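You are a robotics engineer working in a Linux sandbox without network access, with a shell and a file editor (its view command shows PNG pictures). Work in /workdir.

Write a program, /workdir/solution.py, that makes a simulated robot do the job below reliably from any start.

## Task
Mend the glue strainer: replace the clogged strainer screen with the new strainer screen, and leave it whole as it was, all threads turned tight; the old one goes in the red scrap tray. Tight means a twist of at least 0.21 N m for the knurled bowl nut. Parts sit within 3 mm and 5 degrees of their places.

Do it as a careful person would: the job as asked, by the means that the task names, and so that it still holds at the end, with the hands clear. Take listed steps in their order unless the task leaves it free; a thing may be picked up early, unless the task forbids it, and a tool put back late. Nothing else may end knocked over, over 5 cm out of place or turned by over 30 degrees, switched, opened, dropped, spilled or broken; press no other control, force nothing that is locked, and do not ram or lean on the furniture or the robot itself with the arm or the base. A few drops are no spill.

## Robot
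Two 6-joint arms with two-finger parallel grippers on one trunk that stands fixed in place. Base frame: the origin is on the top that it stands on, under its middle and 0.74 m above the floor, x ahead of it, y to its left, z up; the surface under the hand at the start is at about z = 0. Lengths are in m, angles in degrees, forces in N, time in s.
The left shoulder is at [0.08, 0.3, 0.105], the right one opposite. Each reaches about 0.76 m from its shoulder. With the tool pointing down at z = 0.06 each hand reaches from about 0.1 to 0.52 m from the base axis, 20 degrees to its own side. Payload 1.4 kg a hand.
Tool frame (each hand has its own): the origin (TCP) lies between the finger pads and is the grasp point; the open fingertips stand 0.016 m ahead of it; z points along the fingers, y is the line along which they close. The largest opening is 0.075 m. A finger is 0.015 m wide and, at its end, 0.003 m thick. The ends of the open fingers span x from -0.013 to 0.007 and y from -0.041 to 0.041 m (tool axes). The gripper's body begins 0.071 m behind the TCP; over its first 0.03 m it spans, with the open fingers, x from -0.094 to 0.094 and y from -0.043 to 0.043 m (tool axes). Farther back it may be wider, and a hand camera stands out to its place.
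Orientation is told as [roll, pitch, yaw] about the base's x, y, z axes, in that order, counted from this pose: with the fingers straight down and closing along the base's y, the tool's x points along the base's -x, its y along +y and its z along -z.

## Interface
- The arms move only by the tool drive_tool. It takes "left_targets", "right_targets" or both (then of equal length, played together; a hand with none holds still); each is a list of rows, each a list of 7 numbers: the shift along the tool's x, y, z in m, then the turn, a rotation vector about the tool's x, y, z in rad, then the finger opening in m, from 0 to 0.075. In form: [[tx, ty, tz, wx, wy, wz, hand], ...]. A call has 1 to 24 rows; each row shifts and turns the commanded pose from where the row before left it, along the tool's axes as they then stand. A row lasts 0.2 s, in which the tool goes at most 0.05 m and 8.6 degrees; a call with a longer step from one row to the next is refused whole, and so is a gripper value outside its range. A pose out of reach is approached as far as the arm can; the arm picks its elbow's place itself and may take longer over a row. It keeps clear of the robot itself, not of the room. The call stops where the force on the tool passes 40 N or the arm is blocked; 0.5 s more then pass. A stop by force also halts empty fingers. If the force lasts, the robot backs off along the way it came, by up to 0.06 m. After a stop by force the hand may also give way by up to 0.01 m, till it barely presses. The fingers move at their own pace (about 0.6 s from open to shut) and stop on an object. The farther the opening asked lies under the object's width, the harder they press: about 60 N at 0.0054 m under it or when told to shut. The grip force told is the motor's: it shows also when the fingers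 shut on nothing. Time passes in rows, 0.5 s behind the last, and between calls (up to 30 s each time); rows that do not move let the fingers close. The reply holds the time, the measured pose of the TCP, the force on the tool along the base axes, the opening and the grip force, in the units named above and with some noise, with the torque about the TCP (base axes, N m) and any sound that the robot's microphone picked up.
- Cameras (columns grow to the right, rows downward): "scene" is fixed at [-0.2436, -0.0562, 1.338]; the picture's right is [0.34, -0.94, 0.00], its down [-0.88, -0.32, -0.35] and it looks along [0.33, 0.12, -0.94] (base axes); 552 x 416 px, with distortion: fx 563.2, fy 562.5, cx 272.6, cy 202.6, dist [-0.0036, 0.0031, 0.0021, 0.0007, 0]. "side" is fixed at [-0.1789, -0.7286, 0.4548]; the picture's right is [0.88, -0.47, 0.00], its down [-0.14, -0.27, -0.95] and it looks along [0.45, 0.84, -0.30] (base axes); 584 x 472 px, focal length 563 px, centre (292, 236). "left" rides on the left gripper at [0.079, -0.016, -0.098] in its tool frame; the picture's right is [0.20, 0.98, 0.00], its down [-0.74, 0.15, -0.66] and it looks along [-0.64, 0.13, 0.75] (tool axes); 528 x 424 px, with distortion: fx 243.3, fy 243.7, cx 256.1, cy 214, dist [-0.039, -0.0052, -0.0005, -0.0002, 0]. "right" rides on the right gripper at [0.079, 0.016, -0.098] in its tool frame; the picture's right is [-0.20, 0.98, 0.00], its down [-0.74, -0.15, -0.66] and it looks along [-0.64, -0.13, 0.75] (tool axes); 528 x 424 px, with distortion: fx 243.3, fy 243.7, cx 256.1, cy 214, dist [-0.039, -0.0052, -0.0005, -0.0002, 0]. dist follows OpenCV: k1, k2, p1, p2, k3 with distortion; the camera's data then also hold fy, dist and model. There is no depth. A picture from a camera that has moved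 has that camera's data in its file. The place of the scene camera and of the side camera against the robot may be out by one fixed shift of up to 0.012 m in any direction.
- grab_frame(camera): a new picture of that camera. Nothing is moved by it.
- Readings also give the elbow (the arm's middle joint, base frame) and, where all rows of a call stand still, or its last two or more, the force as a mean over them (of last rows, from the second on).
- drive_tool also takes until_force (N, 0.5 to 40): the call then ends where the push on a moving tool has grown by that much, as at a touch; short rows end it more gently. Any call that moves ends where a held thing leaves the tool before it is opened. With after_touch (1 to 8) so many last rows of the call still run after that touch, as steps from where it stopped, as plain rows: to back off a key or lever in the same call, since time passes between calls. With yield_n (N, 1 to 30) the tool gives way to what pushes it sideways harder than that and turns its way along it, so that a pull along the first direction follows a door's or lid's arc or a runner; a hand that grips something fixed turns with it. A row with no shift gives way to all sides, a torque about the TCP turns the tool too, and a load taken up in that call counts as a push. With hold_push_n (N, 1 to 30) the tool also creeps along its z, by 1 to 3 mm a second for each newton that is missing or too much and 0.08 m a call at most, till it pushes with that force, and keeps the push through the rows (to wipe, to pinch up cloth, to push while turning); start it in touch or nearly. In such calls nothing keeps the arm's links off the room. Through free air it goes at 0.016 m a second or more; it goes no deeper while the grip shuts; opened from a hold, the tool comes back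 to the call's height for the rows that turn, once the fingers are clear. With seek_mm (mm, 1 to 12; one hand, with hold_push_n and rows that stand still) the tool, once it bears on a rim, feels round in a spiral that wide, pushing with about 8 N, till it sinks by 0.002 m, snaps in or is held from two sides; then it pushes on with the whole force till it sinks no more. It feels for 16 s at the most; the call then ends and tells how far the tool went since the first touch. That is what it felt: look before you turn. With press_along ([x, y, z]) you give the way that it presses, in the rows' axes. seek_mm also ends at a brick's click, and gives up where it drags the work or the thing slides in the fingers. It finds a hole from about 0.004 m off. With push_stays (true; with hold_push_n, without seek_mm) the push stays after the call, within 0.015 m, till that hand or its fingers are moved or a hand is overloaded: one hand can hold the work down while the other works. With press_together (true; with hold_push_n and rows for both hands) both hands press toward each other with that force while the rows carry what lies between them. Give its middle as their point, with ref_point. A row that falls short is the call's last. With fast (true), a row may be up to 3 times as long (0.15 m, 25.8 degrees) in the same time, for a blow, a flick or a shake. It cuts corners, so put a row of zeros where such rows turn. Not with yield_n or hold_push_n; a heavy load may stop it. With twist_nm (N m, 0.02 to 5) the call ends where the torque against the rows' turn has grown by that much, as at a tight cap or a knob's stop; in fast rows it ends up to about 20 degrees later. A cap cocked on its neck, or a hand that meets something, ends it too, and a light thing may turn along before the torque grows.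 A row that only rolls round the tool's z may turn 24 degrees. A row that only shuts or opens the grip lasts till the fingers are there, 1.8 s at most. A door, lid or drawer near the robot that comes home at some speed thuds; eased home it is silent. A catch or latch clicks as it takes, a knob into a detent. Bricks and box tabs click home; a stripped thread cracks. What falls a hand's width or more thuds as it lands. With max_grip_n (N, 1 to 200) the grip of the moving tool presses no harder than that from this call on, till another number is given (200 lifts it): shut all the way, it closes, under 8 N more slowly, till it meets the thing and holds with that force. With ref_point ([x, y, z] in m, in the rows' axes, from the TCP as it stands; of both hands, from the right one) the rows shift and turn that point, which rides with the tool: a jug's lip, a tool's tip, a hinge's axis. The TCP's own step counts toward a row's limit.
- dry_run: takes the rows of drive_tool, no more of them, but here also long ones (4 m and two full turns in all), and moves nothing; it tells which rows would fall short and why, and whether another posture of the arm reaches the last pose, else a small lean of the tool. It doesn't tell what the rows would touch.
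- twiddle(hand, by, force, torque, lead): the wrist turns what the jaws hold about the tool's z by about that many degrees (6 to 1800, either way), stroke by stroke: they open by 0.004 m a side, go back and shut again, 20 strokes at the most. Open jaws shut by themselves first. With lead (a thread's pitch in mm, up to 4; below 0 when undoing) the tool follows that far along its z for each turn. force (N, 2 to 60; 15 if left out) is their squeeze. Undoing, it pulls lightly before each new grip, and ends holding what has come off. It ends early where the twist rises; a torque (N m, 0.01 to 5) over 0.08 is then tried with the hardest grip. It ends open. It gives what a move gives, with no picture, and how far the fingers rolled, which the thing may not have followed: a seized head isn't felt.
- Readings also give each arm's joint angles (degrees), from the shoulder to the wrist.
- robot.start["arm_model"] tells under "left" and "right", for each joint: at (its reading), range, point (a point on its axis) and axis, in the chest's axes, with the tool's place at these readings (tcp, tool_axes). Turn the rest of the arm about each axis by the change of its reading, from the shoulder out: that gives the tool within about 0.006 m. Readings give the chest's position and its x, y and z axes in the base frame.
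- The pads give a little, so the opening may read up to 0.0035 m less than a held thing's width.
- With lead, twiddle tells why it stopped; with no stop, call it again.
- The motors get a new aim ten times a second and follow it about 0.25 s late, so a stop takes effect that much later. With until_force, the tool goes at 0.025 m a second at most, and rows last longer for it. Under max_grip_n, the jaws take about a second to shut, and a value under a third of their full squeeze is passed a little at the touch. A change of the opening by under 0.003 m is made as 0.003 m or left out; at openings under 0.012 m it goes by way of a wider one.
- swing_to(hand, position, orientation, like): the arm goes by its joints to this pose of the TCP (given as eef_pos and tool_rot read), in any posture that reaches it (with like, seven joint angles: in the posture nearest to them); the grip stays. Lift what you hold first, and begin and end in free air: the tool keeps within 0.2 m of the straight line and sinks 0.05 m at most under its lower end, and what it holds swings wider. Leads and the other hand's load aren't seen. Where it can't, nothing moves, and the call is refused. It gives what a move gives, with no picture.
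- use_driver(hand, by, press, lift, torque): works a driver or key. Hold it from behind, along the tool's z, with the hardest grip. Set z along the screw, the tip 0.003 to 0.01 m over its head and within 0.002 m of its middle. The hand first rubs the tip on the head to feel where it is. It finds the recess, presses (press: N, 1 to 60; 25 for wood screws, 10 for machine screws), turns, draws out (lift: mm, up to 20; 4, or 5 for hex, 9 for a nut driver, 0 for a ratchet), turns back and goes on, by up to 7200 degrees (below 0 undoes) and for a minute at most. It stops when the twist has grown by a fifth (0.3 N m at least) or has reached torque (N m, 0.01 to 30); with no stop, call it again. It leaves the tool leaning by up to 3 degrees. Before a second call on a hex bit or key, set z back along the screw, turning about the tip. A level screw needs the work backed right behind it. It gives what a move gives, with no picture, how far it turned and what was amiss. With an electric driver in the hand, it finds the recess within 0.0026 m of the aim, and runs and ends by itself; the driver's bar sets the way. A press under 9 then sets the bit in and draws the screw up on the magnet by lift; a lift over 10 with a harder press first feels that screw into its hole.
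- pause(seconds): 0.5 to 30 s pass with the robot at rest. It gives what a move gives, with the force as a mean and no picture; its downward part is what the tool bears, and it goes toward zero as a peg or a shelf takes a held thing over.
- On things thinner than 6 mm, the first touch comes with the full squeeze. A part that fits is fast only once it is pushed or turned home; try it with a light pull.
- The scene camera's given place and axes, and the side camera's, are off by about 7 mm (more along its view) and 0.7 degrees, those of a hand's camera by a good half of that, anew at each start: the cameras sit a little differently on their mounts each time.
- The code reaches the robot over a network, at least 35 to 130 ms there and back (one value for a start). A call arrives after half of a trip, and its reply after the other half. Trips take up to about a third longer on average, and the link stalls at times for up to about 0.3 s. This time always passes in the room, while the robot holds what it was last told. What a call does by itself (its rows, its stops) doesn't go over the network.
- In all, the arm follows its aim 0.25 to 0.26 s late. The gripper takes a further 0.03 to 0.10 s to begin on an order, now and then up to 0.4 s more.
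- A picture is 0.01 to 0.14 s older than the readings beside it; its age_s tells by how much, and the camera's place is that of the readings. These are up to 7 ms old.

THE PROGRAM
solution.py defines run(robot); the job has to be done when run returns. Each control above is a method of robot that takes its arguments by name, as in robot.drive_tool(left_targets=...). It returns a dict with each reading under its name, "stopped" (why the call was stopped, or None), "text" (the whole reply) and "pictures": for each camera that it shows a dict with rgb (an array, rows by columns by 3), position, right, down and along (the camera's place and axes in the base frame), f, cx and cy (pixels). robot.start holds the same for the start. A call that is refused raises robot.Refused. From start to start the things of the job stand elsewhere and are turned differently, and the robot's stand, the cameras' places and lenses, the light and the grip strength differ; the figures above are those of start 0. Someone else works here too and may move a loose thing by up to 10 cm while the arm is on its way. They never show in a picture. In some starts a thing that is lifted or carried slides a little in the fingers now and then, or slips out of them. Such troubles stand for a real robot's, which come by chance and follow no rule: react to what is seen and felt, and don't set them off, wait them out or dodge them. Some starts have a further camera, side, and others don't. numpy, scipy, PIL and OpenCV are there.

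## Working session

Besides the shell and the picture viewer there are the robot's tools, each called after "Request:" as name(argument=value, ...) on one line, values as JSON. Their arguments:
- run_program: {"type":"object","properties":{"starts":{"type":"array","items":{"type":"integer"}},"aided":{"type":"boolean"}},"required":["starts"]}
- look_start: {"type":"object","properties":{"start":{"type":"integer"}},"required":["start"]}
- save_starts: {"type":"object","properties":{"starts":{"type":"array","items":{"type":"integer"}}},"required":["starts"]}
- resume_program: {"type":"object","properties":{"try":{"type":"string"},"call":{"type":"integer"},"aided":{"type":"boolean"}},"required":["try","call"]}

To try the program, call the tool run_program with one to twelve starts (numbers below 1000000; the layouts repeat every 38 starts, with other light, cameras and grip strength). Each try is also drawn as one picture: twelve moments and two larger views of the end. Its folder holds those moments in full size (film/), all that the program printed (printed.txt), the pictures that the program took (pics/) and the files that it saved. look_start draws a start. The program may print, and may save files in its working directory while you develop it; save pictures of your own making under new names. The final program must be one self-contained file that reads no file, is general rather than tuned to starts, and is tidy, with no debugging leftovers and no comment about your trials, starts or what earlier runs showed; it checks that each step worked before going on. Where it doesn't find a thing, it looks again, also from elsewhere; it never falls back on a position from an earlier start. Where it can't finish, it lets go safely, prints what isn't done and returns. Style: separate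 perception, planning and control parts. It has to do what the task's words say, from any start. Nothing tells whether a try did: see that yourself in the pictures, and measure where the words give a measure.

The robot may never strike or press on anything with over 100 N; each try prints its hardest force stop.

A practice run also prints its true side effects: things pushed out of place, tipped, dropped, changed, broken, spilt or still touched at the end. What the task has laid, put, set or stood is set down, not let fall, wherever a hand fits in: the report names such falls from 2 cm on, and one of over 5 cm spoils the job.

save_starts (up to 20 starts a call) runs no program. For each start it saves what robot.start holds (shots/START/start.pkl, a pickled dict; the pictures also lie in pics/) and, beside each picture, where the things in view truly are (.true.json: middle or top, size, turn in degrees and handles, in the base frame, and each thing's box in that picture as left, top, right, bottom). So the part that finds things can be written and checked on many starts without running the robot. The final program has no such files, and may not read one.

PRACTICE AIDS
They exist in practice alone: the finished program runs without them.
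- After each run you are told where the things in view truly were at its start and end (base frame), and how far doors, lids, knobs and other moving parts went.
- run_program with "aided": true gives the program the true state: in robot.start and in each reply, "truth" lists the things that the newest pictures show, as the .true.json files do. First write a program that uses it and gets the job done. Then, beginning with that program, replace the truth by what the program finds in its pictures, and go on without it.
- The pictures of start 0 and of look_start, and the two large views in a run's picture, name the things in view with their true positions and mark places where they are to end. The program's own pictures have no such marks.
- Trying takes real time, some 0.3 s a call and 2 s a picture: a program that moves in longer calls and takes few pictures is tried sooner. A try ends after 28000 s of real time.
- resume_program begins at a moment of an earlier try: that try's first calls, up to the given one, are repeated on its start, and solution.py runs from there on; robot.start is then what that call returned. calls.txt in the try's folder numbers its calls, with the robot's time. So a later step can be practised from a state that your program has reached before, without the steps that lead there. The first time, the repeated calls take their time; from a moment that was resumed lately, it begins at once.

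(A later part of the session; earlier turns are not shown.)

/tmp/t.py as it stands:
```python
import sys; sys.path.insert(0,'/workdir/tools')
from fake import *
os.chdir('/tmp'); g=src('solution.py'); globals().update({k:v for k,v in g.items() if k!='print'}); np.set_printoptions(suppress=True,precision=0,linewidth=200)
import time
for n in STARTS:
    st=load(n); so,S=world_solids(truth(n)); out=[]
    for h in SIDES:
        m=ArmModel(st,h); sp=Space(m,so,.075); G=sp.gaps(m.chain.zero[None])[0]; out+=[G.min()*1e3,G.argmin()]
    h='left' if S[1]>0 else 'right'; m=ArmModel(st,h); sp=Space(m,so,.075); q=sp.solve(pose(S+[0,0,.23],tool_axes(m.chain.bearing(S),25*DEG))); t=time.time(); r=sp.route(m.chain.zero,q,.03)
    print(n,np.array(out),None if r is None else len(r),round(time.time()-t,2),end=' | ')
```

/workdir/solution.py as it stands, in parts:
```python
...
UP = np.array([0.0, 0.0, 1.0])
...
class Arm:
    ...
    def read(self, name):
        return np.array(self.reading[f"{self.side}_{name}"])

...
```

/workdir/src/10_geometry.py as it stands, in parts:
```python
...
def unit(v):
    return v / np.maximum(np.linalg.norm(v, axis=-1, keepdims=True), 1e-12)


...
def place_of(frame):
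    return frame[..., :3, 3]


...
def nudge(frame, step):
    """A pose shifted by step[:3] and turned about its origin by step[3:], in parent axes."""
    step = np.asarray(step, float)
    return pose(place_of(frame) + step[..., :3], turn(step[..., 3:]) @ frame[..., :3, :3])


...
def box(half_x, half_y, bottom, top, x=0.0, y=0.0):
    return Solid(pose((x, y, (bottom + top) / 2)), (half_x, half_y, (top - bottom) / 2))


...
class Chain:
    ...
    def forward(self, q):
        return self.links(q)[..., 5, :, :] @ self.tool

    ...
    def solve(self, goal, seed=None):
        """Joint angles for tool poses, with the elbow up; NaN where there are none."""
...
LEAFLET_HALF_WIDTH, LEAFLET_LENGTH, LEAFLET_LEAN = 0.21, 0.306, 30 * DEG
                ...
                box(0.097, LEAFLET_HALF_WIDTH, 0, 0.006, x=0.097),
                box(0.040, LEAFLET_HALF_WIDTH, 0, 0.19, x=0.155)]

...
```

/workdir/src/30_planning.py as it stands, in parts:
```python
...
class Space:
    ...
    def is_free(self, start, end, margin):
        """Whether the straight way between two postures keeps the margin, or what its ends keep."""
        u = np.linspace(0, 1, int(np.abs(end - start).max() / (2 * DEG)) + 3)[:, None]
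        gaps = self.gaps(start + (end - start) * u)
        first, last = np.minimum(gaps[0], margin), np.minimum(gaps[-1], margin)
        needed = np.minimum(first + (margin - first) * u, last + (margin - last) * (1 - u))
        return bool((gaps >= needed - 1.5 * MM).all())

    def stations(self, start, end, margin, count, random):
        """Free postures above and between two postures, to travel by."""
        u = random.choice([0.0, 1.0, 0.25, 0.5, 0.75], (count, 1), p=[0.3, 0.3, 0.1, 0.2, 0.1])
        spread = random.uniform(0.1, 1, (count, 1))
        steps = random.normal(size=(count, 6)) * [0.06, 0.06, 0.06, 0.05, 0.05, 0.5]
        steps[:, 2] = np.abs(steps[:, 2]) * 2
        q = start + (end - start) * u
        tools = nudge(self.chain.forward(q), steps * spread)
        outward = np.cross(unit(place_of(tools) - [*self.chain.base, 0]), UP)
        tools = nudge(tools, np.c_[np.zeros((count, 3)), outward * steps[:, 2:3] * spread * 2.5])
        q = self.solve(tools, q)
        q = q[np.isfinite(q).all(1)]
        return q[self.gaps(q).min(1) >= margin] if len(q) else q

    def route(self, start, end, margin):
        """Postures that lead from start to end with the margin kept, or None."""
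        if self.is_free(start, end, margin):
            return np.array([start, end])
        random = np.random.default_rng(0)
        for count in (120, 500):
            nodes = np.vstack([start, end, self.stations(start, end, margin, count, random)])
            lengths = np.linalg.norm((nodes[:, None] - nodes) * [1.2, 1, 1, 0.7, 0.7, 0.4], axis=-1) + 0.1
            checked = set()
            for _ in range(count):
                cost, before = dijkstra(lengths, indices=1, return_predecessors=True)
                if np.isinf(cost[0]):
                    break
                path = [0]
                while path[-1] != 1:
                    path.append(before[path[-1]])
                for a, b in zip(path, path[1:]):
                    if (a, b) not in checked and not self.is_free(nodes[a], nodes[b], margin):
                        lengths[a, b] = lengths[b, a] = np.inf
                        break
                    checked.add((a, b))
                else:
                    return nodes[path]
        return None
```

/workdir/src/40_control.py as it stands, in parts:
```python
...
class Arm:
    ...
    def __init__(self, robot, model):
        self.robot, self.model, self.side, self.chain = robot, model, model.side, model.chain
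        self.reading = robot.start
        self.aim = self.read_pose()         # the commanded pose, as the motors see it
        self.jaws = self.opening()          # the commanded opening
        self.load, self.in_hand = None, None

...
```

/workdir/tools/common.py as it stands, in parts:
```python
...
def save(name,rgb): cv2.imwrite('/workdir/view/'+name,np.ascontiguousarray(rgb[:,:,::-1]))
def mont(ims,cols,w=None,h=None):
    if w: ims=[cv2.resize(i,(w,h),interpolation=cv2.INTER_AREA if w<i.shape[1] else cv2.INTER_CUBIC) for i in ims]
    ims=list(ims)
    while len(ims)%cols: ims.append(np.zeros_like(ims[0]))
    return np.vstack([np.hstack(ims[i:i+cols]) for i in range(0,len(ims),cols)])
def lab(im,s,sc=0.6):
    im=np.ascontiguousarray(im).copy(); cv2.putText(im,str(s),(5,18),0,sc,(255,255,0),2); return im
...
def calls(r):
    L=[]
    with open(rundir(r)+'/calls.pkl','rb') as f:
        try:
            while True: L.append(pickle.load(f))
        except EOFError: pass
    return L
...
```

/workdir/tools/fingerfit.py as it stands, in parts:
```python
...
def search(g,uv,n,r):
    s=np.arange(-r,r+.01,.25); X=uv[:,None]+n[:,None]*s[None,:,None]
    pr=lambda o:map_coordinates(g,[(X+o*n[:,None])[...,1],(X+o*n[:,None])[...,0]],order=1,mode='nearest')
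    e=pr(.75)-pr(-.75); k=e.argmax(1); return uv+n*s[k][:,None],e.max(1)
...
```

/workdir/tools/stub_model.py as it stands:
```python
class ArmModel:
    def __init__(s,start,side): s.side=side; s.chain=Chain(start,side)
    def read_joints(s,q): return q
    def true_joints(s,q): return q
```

View /workdir/view/a.png

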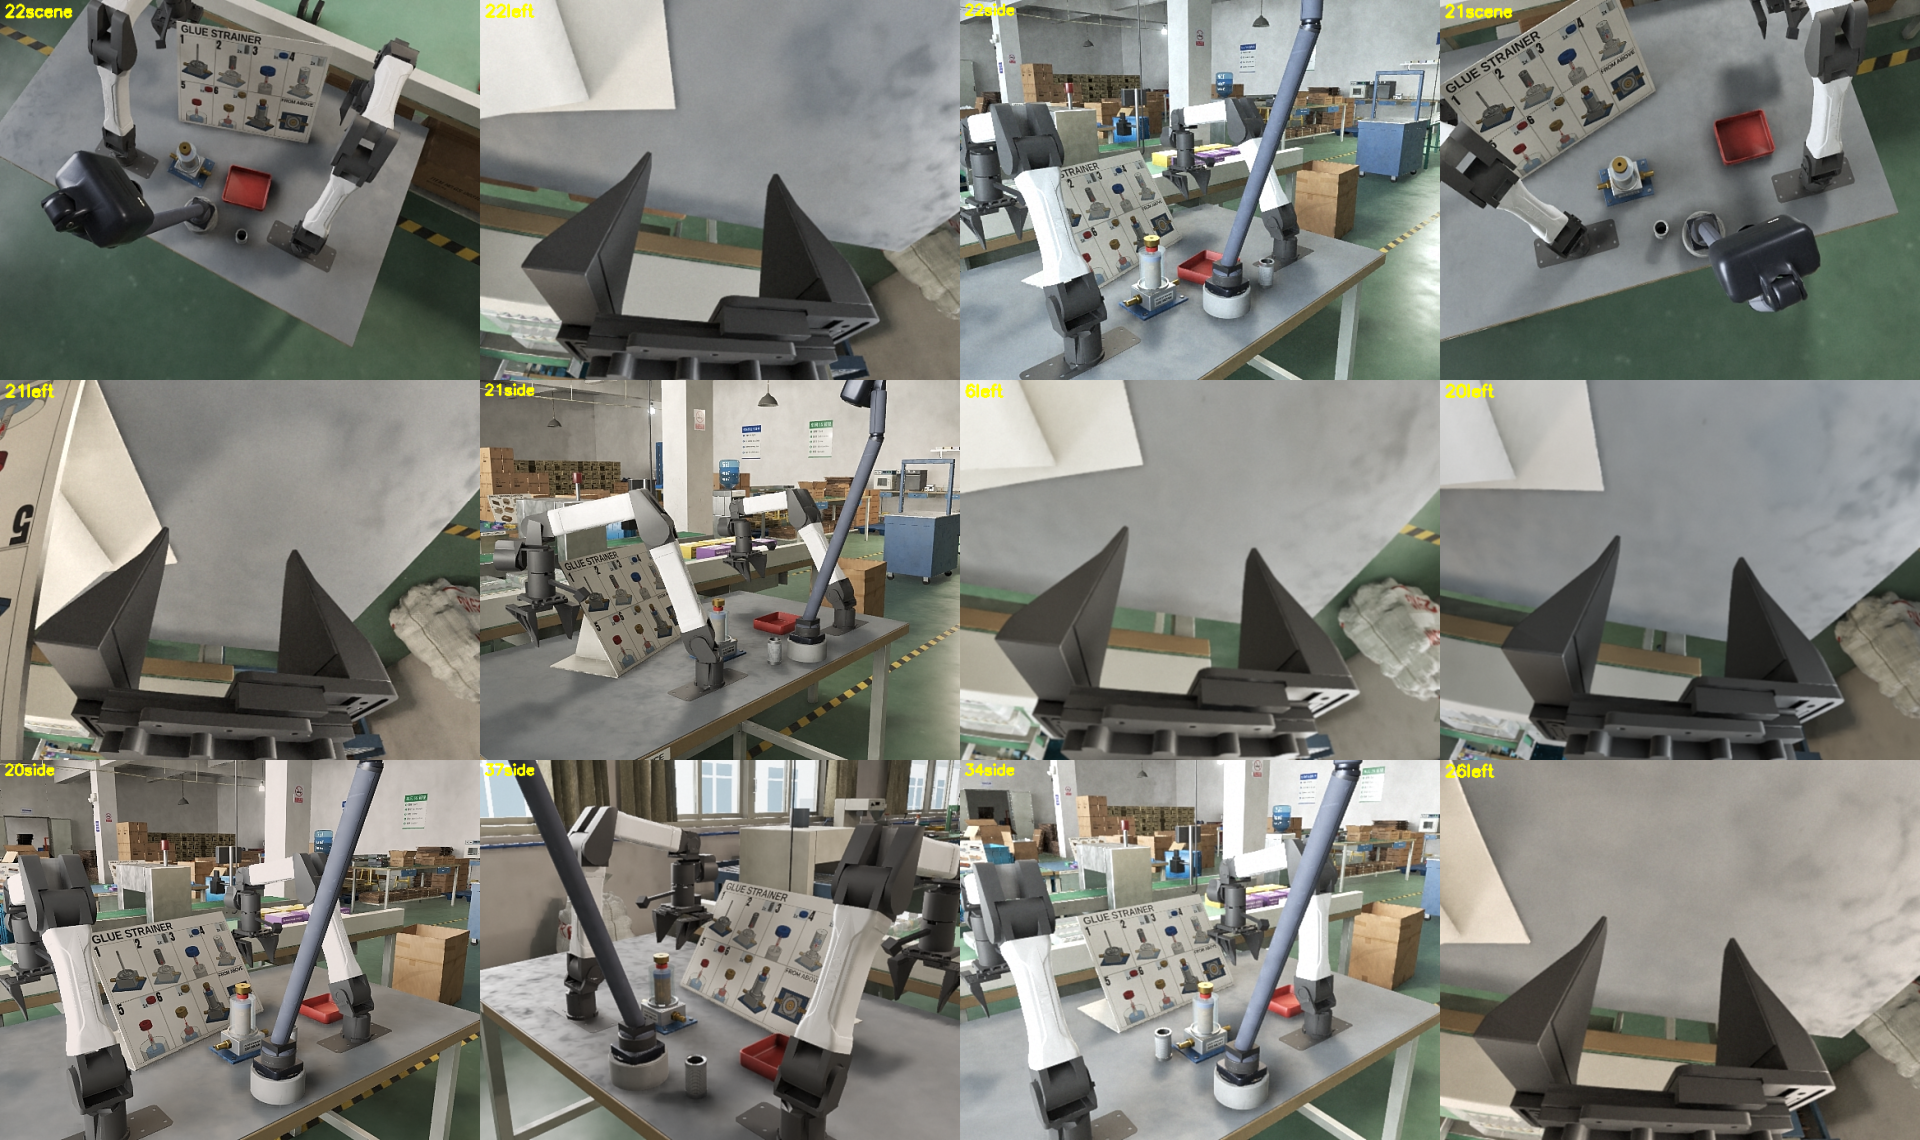

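```bash
cd /workdir && python - <<'EOF'
import re
p='src/10_geometry.py'; s=open(p).read()
s=s.replace("box(0.040, LEAFLET_HALF_WIDTH, 0, 0.19, x=0.155)]","box(0.020, 0.175, 0, 0.19, x=0.13)]"); open(p,'w').write(s)
p='src/30_planning.py'; s=open(p).read()
old=s[s.index("        spread = random.uniform(0.1, 1"):s.index("        q = self.solve(tools, q)")]
new='''        steps = random.normal(size=(count, 6)) * [0.08, 0.08, 0.08, 0.1, 0.1, 0.6]
        steps[:, 2] = np.abs(steps[:, 2])
        steps *= random.uniform(0.2, 1.2, (count, 1))
        q = start + (end - start) * u
        tools = nudge(self.chain.forward(q), steps)
        outward = np.cross(unit(place_of(tools) - [*self.chain.base, 0]), UP)
        tools = nudge(tools, np.c_[np.zeros((count, 3)), outward * steps[:, 2:3] * 3])
'''
s=s.replace(old,new).replace("for count in (120, 500):","for count in (200, 800):"); open(p,'w').write(s)
EOF
cat src/00* src/10* tools/stub_model.py src/30* src/40* tools/devlog.py exp9.py > solution.py; python /tmp/t.py
```

```text
0 [  5.  13. 100.   0.] 2 0.0 | 1 [ 22.  13. 101.   1.] 2 0.0 | 2 [ 40.  13. 101.   0.] 2 0.0 | 3 [  7.  13. 100.   0.] 3 0.21 | 4 [ 41.  13. 101.   1.] 2 0.0 | 5 [ 9. 13. 99.  0.] 2 0.0 | 6 [37. 13. 62. 13.] 3 0.15 | 7 [ 26.  13. 101.   0.] 2 0.0 | 9 [ 29.  13. 100.   1.] 3 0.05 | 10 [ 6. 13. 97.  0.] 2 0.0 | 11 [ 47.  13. 101.   0.] 2 0.0 | 12 [35. 13. 19. 13.] 3 0.12 | 13 [  5.  13. 100.   0.] 2 0.0 | 14 [ 27.  13. 101.   0.] 3 0.04 | 15 [ 35.  13. 100.  13.] 3 0.28 | 16 [ 65.  13. 100.   0.] 2 0.0 | 17 [47. 13.  8. 13.] 3 0.45 | 18 [ 32.  13. 101.   0.] 3 0.19 | 19 [ 45.  13. 101.   0.] 2 0.0 | 20 [61. 13. 26. 13.] None 4.48 | 21 [ 15.  13. 100.   1.] None 5.13 | 22 [25. 15. 67. 13.] None 4.1 | 23 [ 20.  13. 100.   0.] 3 0.19 | 24 [ 7. 13. 96. 13.]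 2 0.0 | 25 [ 21.  13. 100.   0.] 3 0.21 | 26 [99.  1.  7. 13.] 3 0.14 | 27 [16. 13. 40. 13.] 3 0.12 | 28 [70. 13.  8. 13.] 3 0.15 | 29 [ 45.  13. 101.   0.] 2 0.0 | 30 [ 23.  13. 102.   0.] 2 0.0 | 31 [  6.  13. 101.   0.] 2 0.0 | 32 [37. 13. 26. 13.] 3 0.04 | 33 [ 30.  13. 103.   0.] 2 0.0 | 34 [102.   0.  72.  13.] 2 0.0 | 35 [ 6. 13. 76. 13.] 3 0.08 | 36 [ 11.  13. 101.   0.] 2 0.0 | 37 [24. 13. 93. 13.] 2 0.0 | 
```

```bash
cd /workdir && python - <<'EOF'
p='src/30_planning.py'; s=open(p).read()
old=s[s.index("    def route(self"):]
new='''    def search(self, nodes, margin, neighbours):
        """The shortest free way from nodes[0] to nodes[1] over the others, or None."""
        lengths = np.linalg.norm((nodes[:, None] - nodes) * [1.2, 1, 1, 0.7, 0.7, 0.4], axis=-1)
        near = lengths.argsort(1).argsort(1) <= neighbours
        lengths = np.where(near | near.T, lengths + 0.05, 0)
        checked = set()
        for _ in range(400):
            cost, before = dijkstra(lengths, indices=1, return_predecessors=True)
            if np.isinf(cost[0]):
                return None
            path = [0]
            while path[-1] != 1:
                path.append(before[path[-1]])
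            for a, b in set(zip(path, path[1:])) - checked:
                if self.is_free(nodes[a], nodes[b], margin):
                    checked.add((a, b))
                else:
                    lengths[a, b] = lengths[b, a] = 0
            if checked.issuperset(zip(path, path[1:])):
                return nodes[path]
        return None

    def route(self, start, end, margin):
        """Postures that lead from start to end with the margin kept, or None."""
        if self.is_free(start, end, margin):
            return np.array([start, end])
        random = np.random.default_rng(0)
        for count, neighbours in ((200, 20), (800, 12), (1500, 30)):
            stations = self.stations(start, end, margin, count, random)
            path = self.search(np.vstack([start, end, stations]), margin, neighbours)
            if path is not None:
                return self.search(np.vstack([start, end, path[1:-1]]), margin, len(path))
        return None


'''
s=s.replace(old,new); open(p,'w').write(s)
EOF
cat src/00* src/10* tools/stub_model.py src/30* src/40* tools/devlog.py exp9.py > solution.py; python /tmp/t.py; python tools/fake.py 2 6 12 22 23 21 35 27
```

```text
0 [  5.  13. 100.   0.] 2 0.0 | 1 [ 22.  13. 101.   1.] 2 0.0 | 2 [ 40.  13. 101.   0.] 2 0.0 | 3 [  7.  13. 100.   0.] 3 0.12 | 4 [ 41.  13. 101.   1.] 2 0.0 | 5 [ 9. 13. 99.  0.] 2 0.0 | 6 [37. 13. 62. 13.] 3 0.1 | 7 [ 26.  13. 101.   0.] 2 0.0 | 9 [ 29.  13. 100.   1.] 3 0.05 | 10 [ 6. 13. 97.  0.] 2 0.0 | 11 [ 47.  13. 101.   0.] 2 0.0 | 12 [35. 13. 19. 13.] 3 0.07 | 13 [  5.  13. 100.   0.] 2 0.0 | 14 [ 27.  13. 101.   0.] 3 0.05 | 15 [ 35.  13. 100.  13.] 3 0.09 | 16 [ 65.  13. 100.   0.] 2 0.0 | 17 [47. 13.  8. 13.] 3 0.12 | 18 [ 32.  13. 101.   0.] 3 0.11 | 19 [ 45.  13. 101.   0.] 2 0.0 | 20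 [61. 13. 26. 13.] 4 0.13 | 21 [ 15.  13. 100.   1.] 4 0.25 | 22 [25. 15. 67. 13.] 4 0.6 | 23 [ 20.  13. 100.   0.] 4 0.09 | 24 [ 7. 13. 96. 13.] 2 0.0 | 25 [ 21.  13. 100.   0.] 4 0.07 | 26 [99.  1.  7. 13.] 3 0.07 | 27 [16. 13. 40. 13.] 3 0.07 | 28 [70. 13.  8. 13.] 3 0.08 | 29 [ 45.  13. 101.   0.] 2 0.0 | 30 [ 23.  13. 102.   0.] 2 0.0 | 31 [  6.  13. 101.   0.] 2 0.0 | 32 [37. 13. 26. 13.] 3 0.05 | 33 [ 30.  13. 103.   0.] 2 0.0 | 34 [102.   0.  72.  13.] 2 0.0 | 35 [ 6. 13. 76. 13.] 3 0.06 | 36 [ 11.  13. 101.   0.] 2 0.0 | 37 [24. 13. 93. 13.] 2 0.0 | 2 0.8107089996337891 106 26 0
6 1.1444683074951172 126 26 0
12 1.0227813720703125 120 26 0
22 1.771207571029663 128 26 0
23 0.8847434520721436 121 26 0
21 1.2282013893127441 119 26 0
35 0.9779942035675049 117 26 0
27 1.133044719696045 125 26 0
```

Request:
run_program(starts=[0,2,6,12,22,23,27,35], aided=true)

```text
start 0: the program ran to its end; ended at 40 s after 53 calls; force stops 0; side effects: none; picture: runs/011_start0/film.png
truly, at the start (base frame, m): new strainer screen middle [0.151, 0.245, 0.031], turned -19.0 degrees; blue screen retainer middle [0.17, 0.15, 0.11], turned -90.0 degrees; clear strainer bowl middle [0.17, 0.15, 0.083], turned -90.0 degrees; red sealing collar middle [0.17, 0.15, 0.128], turned -90.0 degrees; knurled bowl nut middle [0.17, 0.15, 0.142], turned -90.0 degrees; clogged strainer screen middle [0.17, 0.15, 0.073], turned -90.0 degrees; red scrap tray inside top [0.2, -0.16, 0.004], turned -90.0 degrees; leaflet middle [0.486, 0.083, 0.133], turned -95.0 degrees; red scrap tray middle [0.2, -0.16, 0.015], turned -90.0 degrees; ink cartridge middle [0.77, 0.05, 0.098], turned -90.0 degrees
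truly, at the end (base frame, m): new strainer screen middle [0.151, 0.245, 0.031], turned -19.0 degrees; blue screen retainer middle [0.17, 0.15, 0.11], turned -90.0 degrees; clear strainer bowl middle [0.17, 0.15, 0.083], turned -90.0 degrees; red sealing collar middle [0.17, 0.15, 0.128], turned -90.0 degrees; knurled bowl nut middle [0.17, 0.15, 0.142], turned -90.0 degrees; clogged strainer screen middle [0.17, 0.15, 0.073], turned -90.0 degrees; red scrap tray inside top [0.2, -0.16, 0.004], turned -90.0 degrees; red scrap tray middle [0.2, -0.16, 0.015], turned -90.0 degrees; leaflet middle [0.486, 0.083, 0.133], turned -95.0 degrees

start 2: the program ran to its end; ended at 43 s after 53 calls; force stops 0; side effects: none; picture: runs/011_start2/film.png
truly, at the start (base frame, m): new strainer screen middle [0.007, 0.088, 0.031], turned -155.0 degrees; blue screen retainer middle [0.17, 0.15, 0.11], turned -90.0 degrees; clear strainer bowl middle [0.17, 0.15, 0.083], turned -90.0 degrees; red sealing collar middle [0.17, 0.15, 0.128], turned -90.0 degrees; knurled bowl nut middle [0.17, 0.15, 0.142], turned -90.0 degrees; clogged strainer screen middle [0.17, 0.15, 0.073], turned -90.0 degrees; red scrap tray inside top [0.2, -0.16, 0.004], turned -90.0 degrees; leaflet middle [0.454, 0.24, 0.133], turned -86.0 degrees; red scrap tray middle [0.2, -0.16, 0.015], turned -90.0 degrees
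truly, at the end (base frame, m): new strainer screen middle [0.007, 0.088, 0.031], turned -155.0 degrees; blue screen retainer middle [0.17, 0.15, 0.11], turned -90.0 degrees; clear strainer bowl middle [0.17, 0.15, 0.083], turned -90.0 degrees; red sealing collar middle [0.17, 0.15, 0.128], turned -90.0 degrees; knurled bowl nut middle [0.17, 0.15, 0.142], turned -90.0 degrees; clogged strainer screen middle [0.17, 0.15, 0.073], turned -90.0 degrees; red scrap tray inside top [0.2, -0.16, 0.004], turned -90.0 degrees; red scrap tray middle [0.2, -0.16, 0.015], turned -90.0 degrees; leaflet middle [0.454, 0.24, 0.133], turned -86.0 degrees

start 6: the program ran to its end; ended at 45 s after 53 calls; force stops 0; side effects: none; picture: runs/011_start6/film.png
truly, at the start (base frame, m): new strainer screen middle [0.145, -0.178, 0.031], turned -113.0 degrees; blue screen retainer middle [0.17, -0.05, 0.11], turned -90.0 degrees; clear strainer bowl middle [0.17, -0.05, 0.083], turned -90.0 degrees; red sealing collar middle [0.17, -0.05, 0.128], turned -90.0 degrees; knurled bowl nut middle [0.17, -0.05, 0.142], turned -90.0 degrees; clogged strainer screen middle [0.17, -0.05, 0.073], turned -90.0 degrees; red scrap tray inside top [0.2, -0.36, 0.004], turned -90.0 degrees; red scrap tray middle [0.2, -0.36, 0.015], turned -90.0 degrees; leaflet middle [0.38, 0.024, 0.133], turned -69.0 degrees; ink cartridge middle [0.77, -0.2, 0.098], turned -90.0 degrees; ink cartridge middle [0.77, -0.15, 0.098], turned -90.0 degrees
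truly, at the end (base frame, m): new strainer screen middle [0.145, -0.178, 0.031], turned -113.0 degrees; blue screen retainer middle [0.17, -0.05, 0.11], turned -90.0 degrees; clear strainer bowl middle [0.17, -0.05, 0.083], turned -90.0 degrees; red sealing collar middle [0.17, -0.05, 0.128], turned -90.0 degrees; knurled bowl nut middle [0.17, -0.05, 0.142], turned -90.0 degrees; clogged strainer screen middle [0.17, -0.05, 0.073], turned -90.0 degrees; red scrap tray inside top [0.2, -0.36, 0.004], turned -90.0 degrees; leaflet middle [0.38, 0.024, 0.133], turned -69.0 degrees; red scrap tray middle [0.2, -0.36, 0.015], turned -90.0 degrees

start 12: the program ran to its end; ended at 45 s after 53 calls; force stops 0; side effects: none; picture: runs/011_start12/film.png
truly, at the start (base frame, m): new strainer screen middle [0.107, 0.167, 0.031], turned -104.0 degrees; blue screen retainer middle [0.17, 0.05, 0.11], turned -90.0 degrees; clear strainer bowl middle [0.17, 0.05, 0.083], turned -90.0 degrees; red sealing collar middle [0.17, 0.05, 0.128], turned -90.0 degrees; knurled bowl nut middle [0.17, 0.05, 0.142], turned -90.0 degrees; clogged strainer screen middle [0.17, 0.05, 0.073], turned -90.0 degrees; red scrap tray inside top [0.2, -0.091, 0.004], turned -6.0 degrees; leaflet middle [0.456, -0.008, 0.133], turned -98.0 degrees; red scrap tray middle [0.2, -0.091, 0.015], turned -6.0 degrees; ink cartridge middle [0.77, -0.1, 0.098], turned -90.0 degrees; ink cartridge middle [0.77, -0.05, 0.098], turned -90.0 degrees
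truly, at the end (base frame, m): new strainer screen middle [0.107, 0.167, 0.031], turned -104.0 degrees; blue screen retainer middle [0.17, 0.05, 0.11], turned -90.0 degrees; clear strainer bowl middle [0.17, 0.05, 0.083], turned -90.0 degrees; red sealing collar middle [0.17, 0.05, 0.128], turned -90.0 degrees; knurled bowl nut middle [0.17, 0.05, 0.142], turned -90.0 degrees; clogged strainer screen middle [0.17, 0.05, 0.073], turned -90.0 degrees; red scrap tray inside top [0.2, -0.091, 0.004], turned -6.0 degrees; red scrap tray middle [0.2, -0.091, 0.015], turned -6.0 degrees; leaflet middle [0.456, -0.008, 0.133], turned -98.0 degrees; ink cartridge middle [0.77, -0.1, 0.098], turned -90.0 degrees; ink cartridge middle [0.77, -0.05, 0.098], turned -90.0 degrees

start 22: the program crashed; ended at 1 s after 1 calls; force stops 0; side effects: none; picture: runs/011_start22/film.png
truly, at the start (base frame, m): new strainer screen middle [-0.001, -0.134, 0.031], turned -94.0 degrees; blue screen retainer middle [0.12, 0.1, 0.11], turned -90.0 degrees; clear strainer bowl middle [0.12, 0.1, 0.083], turned -90.0 degrees; red sealing collar middle [0.12, 0.1, 0.128], turned -90.0 degrees; knurled bowl nut middle [0.12, 0.1, 0.142], turned -90.0 degrees; clogged strainer screen middle [0.12, 0.1, 0.073], turned -90.0 degrees; red scrap tray inside top [0.135, -0.086, 0.004], turned 102.0 degrees; leaflet middle [0.385, 0.034, 0.133], turned -74.0 degrees; red scrap tray middle [0.135, -0.086, 0.015], turned 102.0 degrees; ink cartridge middle [0.72, -0.05, 0.098], turned -90.0 degrees; ink cartridge middle [0.72, 0.0, 0.098], turned -90.0 degrees
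truly, at the end (base frame, m): new strainer screen middle [-0.001, -0.134, 0.031], turned -94.0 degrees; blue screen retainer middle [0.12, 0.1, 0.11], turned -90.0 degrees; clear strainer bowl middle [0.12, 0.1, 0.083], turned -90.0 degrees; red sealing collar middle [0.12, 0.1, 0.128], turned -90.0 degrees; knurled bowl nut middle [0.12, 0.1, 0.142], turned -90.0 degrees; clogged strainer screen middle [0.12, 0.1, 0.073], turned -90.0 degrees; red scrap tray inside top [0.135, -0.086, 0.004], turned 102.0 degrees; leaflet middle [0.385, 0.034, 0.133], turned -74.0 degrees; red scrap tray middle [0.135, -0.086, 0.015], turned 102.0 degrees; ink cartridge middle [0.72, -0.05, 0.098], turned -90.0 degrees; ink cartridge middle [0.72, 0.0, 0.098], turned -90.0 degrees
Traceback (most recent call last):
  File "solution.py", line 598, in run
    go(pose(S+[0,0,.23],tool_axes(az,25*DEG)))
    ~~^^^^^^^^^^^^^^^^^^^^^^^^^^^^^^^^^^^^^^^^
  File "solution.py", line 596, in go
    ok=a.follow(r); print(len(r),ok,q/DEG,'err',(a.joints()-q)/DEG,'gap',sp.gaps(q[None]).min()*1e3,[v for k,v in a.reading.items() if 'reach' in k],a.reading['stopped']); robot.grab_frame(camera=side)
  File "solution.py", line 524, in follow
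    return self.drive(self.chain.forward(self.model.read_joints(q)))
           ~~~~~~~~~~^^^^^^^^^^^^^^^^^^^^^^^^^^^^^^^^^^^^^^^^^^^^^^^
  File "solution.py", line 506, in drive
    self.reading = self.robot.drive_tool(**{f"{self.side}_targets": rows}, **options)
                   ~~~~~~~~~~~~~~~~~~~~~^^^^^^^^^^^^^^^^^^^^^^^^^^^^^^^^^^^^^^^^^^^^^
  File "solution.py", line 579, in call
    if isinstance(r, str): raise s.Refused(r)
                           ^^^^^^^^^^^^^^^^^^
Refused: 0.0751 is not a number from 0 to 0.075

start 23: the program crashed; ended at 0 s after 1 calls; force stops 0; side effects: none; picture: runs/011_start23/film.png
truly, at the start (base frame, m): new strainer screen middle [0.03, 0.132, 0.031], turned 6.0 degrees; blue screen retainer middle [0.17, 0.1, 0.11], turned -90.0 degrees; clear strainer bowl middle [0.17, 0.1, 0.083], turned -90.0 degrees; red sealing collar middle [0.17, 0.1, 0.128], turned -90.0 degrees; knurled bowl nut middle [0.17, 0.1, 0.142], turned -90.0 degrees; clogged strainer screen middle [0.17, 0.1, 0.073], turned -90.0 degrees; red scrap tray inside top [0.157, -0.107, 0.004], turned 89.0 degrees; leaflet middle [0.339, 0.239, 0.133], turned -93.0 degrees; red scrap tray middle [0.157, -0.107, 0.015], turned 89.0 degrees; ink cartridge middle [0.77, -0.05, 0.098], turned -90.0 degrees
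truly, at the end (base frame, m): new strainer screen middle [0.03, 0.132, 0.031], turned 6.0 degrees; blue screen retainer middle [0.17, 0.1, 0.11], turned -90.0 degrees; clear strainer bowl middle [0.17, 0.1, 0.083], turned -90.0 degrees; red sealing collar middle [0.17, 0.1, 0.128], turned -90.0 degrees; knurled bowl nut middle [0.17, 0.1, 0.142], turned -90.0 degrees; clogged strainer screen middle [0.17, 0.1, 0.073], turned -90.0 degrees; red scrap tray inside top [0.157, -0.107, 0.004], turned 89.0 degrees; leaflet middle [0.339, 0.239, 0.133], turned -93.0 degrees; red scrap tray middle [0.157, -0.107, 0.015], turned 89.0 degrees; ink cartridge middle [0.77, -0.05, 0.098], turned -90.0 degrees
Traceback (most recent call last):
  File "solution.py", line 598, in run
    go(pose(S+[0,0,.23],tool_axes(az,25*DEG)))
    ~~^^^^^^^^^^^^^^^^^^^^^^^^^^^^^^^^^^^^^^^^
  File "solution.py", line 596, in go
    ok=a.follow(r); print(len(r),ok,q/DEG,'err',(a.joints()-q)/DEG,'gap',sp.gaps(q[None]).min()*1e3,[v for k,v in a.reading.items() if 'reach' in k],a.reading['stopped']); robot.grab_frame(camera=side)
  File "solution.py", line 524, in follow
    return self.drive(self.chain.forward(self.model.read_joints(q)))
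           ~~~~~~~~~~^^^^^^^^^^^^^^^^^^^^^^^^^^^^^^^^^^^^^^^^^^^^^^^
  File "solution.py", line 506, in drive
    self.reading = self.robot.drive_tool(**{f"{self.side}_targets": rows}, **options)
                   ~~~~~~~~~~~~~~~~~~~~~^^^^^^^^^^^^^^^^^^^^^^^^^^^^^^^^^^^^^^^^^^^^^
  File "solution.py", line 579, in call
    if isinstance(r, str): raise s.Refused(r)
                           ^^^^^^^^^^^^^^^^^^
Refused: 0.0751 is not a number from 0 to 0.075

start 27: the program ran to its end; ended at 44 s after 53 calls; force stops 0; side effects: none; picture: runs/011_start27/film.png
truly, at the start (base frame, m): new strainer screen middle [0.004, -0.119, 0.031], turned -18.0 degrees; blue screen retainer middle [0.17, -0.05, 0.11], turned -90.0 degrees; clear strainer bowl middle [0.17, -0.05, 0.083], turned -90.0 degrees; red sealing collar middle [0.17, -0.05, 0.128], turned -90.0 degrees; knurled bowl nut middle [0.17, -0.05, 0.142], turned -90.0 degrees; clogged strainer screen middle [0.17, -0.05, 0.073], turned -90.0 degrees; red scrap tray inside top [0.2, -0.36, 0.004], turned -90.0 degrees; red scrap tray middle [0.2, -0.36, 0.015], turned -90.0 degrees; leaflet middle [0.454, 0.013, 0.133], turned -82.0 degrees; ink cartridge middle [0.77, -0.15, 0.098], turned -90.0 degrees
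truly, at the end (base frame, m): new strainer screen middle [0.004, -0.119, 0.031], turned -18.0 degrees; blue screen retainer middle [0.17, -0.05, 0.11], turned -90.0 degrees; clear strainer bowl middle [0.17, -0.05, 0.083], turned -90.0 degrees; red sealing collar middle [0.17, -0.05, 0.128], turned -90.0 degrees; knurled bowl nut middle [0.17, -0.05, 0.142], turned -90.0 degrees; clogged strainer screen middle [0.17, -0.05, 0.073], turned -90.0 degrees; red scrap tray inside top [0.2, -0.36, 0.004], turned -90.0 degrees; leaflet middle [0.454, 0.013, 0.133], turned -82.0 degrees; red scrap tray middle [0.2, -0.36, 0.015], turned -90.0 degrees

start 35: the program crashed; ended at 0 s after 1 calls; force stops 0; side effects: none; picture: runs/011_start35/film.png
truly, at the start (base frame, m): new strainer screen middle [0.209, 0.092, 0.031], turned 23.0 degrees; blue screen retainer middle [0.12, 0.1, 0.11], turned -90.0 degrees; clear strainer bowl middle [0.12, 0.1, 0.083], turned -90.0 degrees; red sealing collar middle [0.12, 0.1, 0.128], turned -90.0 degrees; knurled bowl nut middle [0.12, 0.1, 0.142], turned -90.0 degrees; clogged strainer screen middle [0.12, 0.1, 0.073], turned -90.0 degrees; red scrap tray inside top [0.135, -0.094, 0.004], turned 178.0 degrees; leaflet middle [0.408, 0.05, 0.133], turned -84.0 degrees; red scrap tray middle [0.135, -0.094, 0.015], turned 178.0 degrees; ink cartridge middle [0.72, -0.05, 0.098], turned -90.0 degrees; ink cartridge middle [0.72, 0.0, 0.098], turned -90.0 degrees
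truly, at the end (base frame, m): new strainer screen middle [0.209, 0.092, 0.031], turned 23.0 degrees; blue screen retainer middle [0.12, 0.1, 0.11], turned -90.0 degrees; clear strainer bowl middle [0.12, 0.1, 0.083], turned -90.0 degrees; red sealing collar middle [0.12, 0.1, 0.128], turned -90.0 degrees; knurled bowl nut middle [0.12, 0.1, 0.142], turned -90.0 degrees; clogged strainer screen middle [0.12, 0.1, 0.073], turned -90.0 degrees; red scrap tray inside top [0.135, -0.094, 0.004], turned 178.0 degrees; leaflet middle [0.408, 0.05, 0.133], turned -84.0 degrees; red scrap tray middle [0.135, -0.094, 0.015], turned 178.0 degrees; ink cartridge middle [0.72, -0.05, 0.098], turned -90.0 degrees; ink cartridge middle [0.72, 0.0, 0.098], turned -90.0 degrees
Traceback (most recent call last):
  File "solution.py", line 598, in run
    go(pose(S+[0,0,.23],tool_axes(az,25*DEG)))
    ~~^^^^^^^^^^^^^^^^^^^^^^^^^^^^^^^^^^^^^^^^
  File "solution.py", line 596, in go
    ok=a.follow(r); print(len(r),ok,q/DEG,'err',(a.joints()-q)/DEG,'gap',sp.gaps(q[None]).min()*1e3,[v for k,v in a.reading.items() if 'reach' in k],a.reading['stopped']); robot.grab_frame(camera=side)
  File "solution.py", line 524, in follow
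    return self.drive(self.chain.forward(self.model.read_joints(q)))
           ~~~~~~~~~~^^^^^^^^^^^^^^^^^^^^^^^^^^^^^^^^^^^^^^^^^^^^^^^
  File "solution.py", line 506, in drive
    self.reading = self.robot.drive_tool(**{f"{self.side}_targets": rows}, **options)
                   ~~~~~~~~~~~~~~~~~~~~~^^^^^^^^^^^^^^^^^^^^^^^^^^^^^^^^^^^^^^^^^^^^^
  File "solution.py", line 579, in call
    if isinstance(r, str): raise s.Refused(r)
                           ^^^^^^^^^^^^^^^^^^
Refused: 0.0751 is not a number from 0 to 0.075
```

```bash
cd /workdir && sed -i 's/self.jaws = self.opening()          # the commanded opening/self.jaws = FULL_OPENING            # the commanded opening/' src/40_control.py; cat runs/011_start*/out.txt | grep -v "True" | head -20;  cut -c1-120 runs/011_start6/out.txt | head -14; python -c "
import sys; sys.path.insert(0,'tools')
from common import *
ims=[]
for s in (0,2,6,12,27):
    P=[list(e[2]['pictures'].values())[0]['rgb'] for e in calls('011_start%d'%s) if e[0]=='grab_frame']
    ims+=[lab(P[i][:300,64:464],str(s)) for i in (0,9,14,22)]
save('a.png',mont(ims,4))
"
```

```text
22
22
22
22
22
3 True [66.3 -8.7 89.  74.7 90.  -0. ] err [ 0.2  0.4 -0.3  0.2  0.5  0.1] gap 65.03140688176893 [] None
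22
2 True [60.8 -2.4 86.5 78.8 92.7  8.6] err [ 0.3 -0.3  0.5 -0.4  0.1 -0. ] gap 41.85488146950614 [] None
2 True [65.4 -0.5 82.8 85.2 91.4  6.1] err [-0.2  0.2 -0.2 -0.1  0.3  0.3] gap 52.27658813173266 [] None
2 True [69.4 -4.5 81.  78.3 94.2  8.9] err [-0.   0.2  0.4 -0.  -0.2 -0.2] gap 79.93747697457124 [] None
2 True [ 84.3  -1.7  84.1  81.7 101.2  34.2] err [-0.5  0.1 -0.4 -0.2 -0.4 -0.6] gap 56.80399860816321 [] None
2 True [ 76.1  -6.9  83.3  81.5 108.9  38.5] err [-0.1  0.1  0.2  0.  -0.2 -0.6] gap 79.07499041590322 [] None
2 True [ 81.6 -11.6  88.5  82.4 106.9  37.7] err [-0.2  0.4 -0.5  0.1  0.3 -0.1] gap 77.06125660985207 [] None
2 True [ 82.3   8.8  76.1  81.  100.6  36.2] err [-0.   0.  -0.1  0.4  0.6  0.3] gap 50.614008818100366 [] None
4 True [54.6 12.6 95.3 67.  94.4 40.8] err [ 0.5 -0.2 -0.2 -0.1  0.4  0.1] gap 32.56923643068436 [] None
2 True [54.  26.  74.6 82.4 87.5 40.6] err [ 0.1  0.  -0.2  0.2  0.3  0.1] gap 34.712809570272675 [] None
4 True [ 90.  -16.2 117.3  66.8 122.6  68.3] err [-0.4  0.  -0.3  0.1 -0.1 -0.3] gap 30.463246114937352 [] None
2 True [ 80.8 -31.6 121.5  57.5  99.2  14. ] err [-0.   0.1 -0.2  0.3  0.2 -0. ] gap 27.96236141645416 [] None
3 True [ 67.1 -17.4 107.6  58.   92.1   3.4] err [ 0.  -0.   0.   0.3  0.4  0.1] gap 29.809664234819447 [] None
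```

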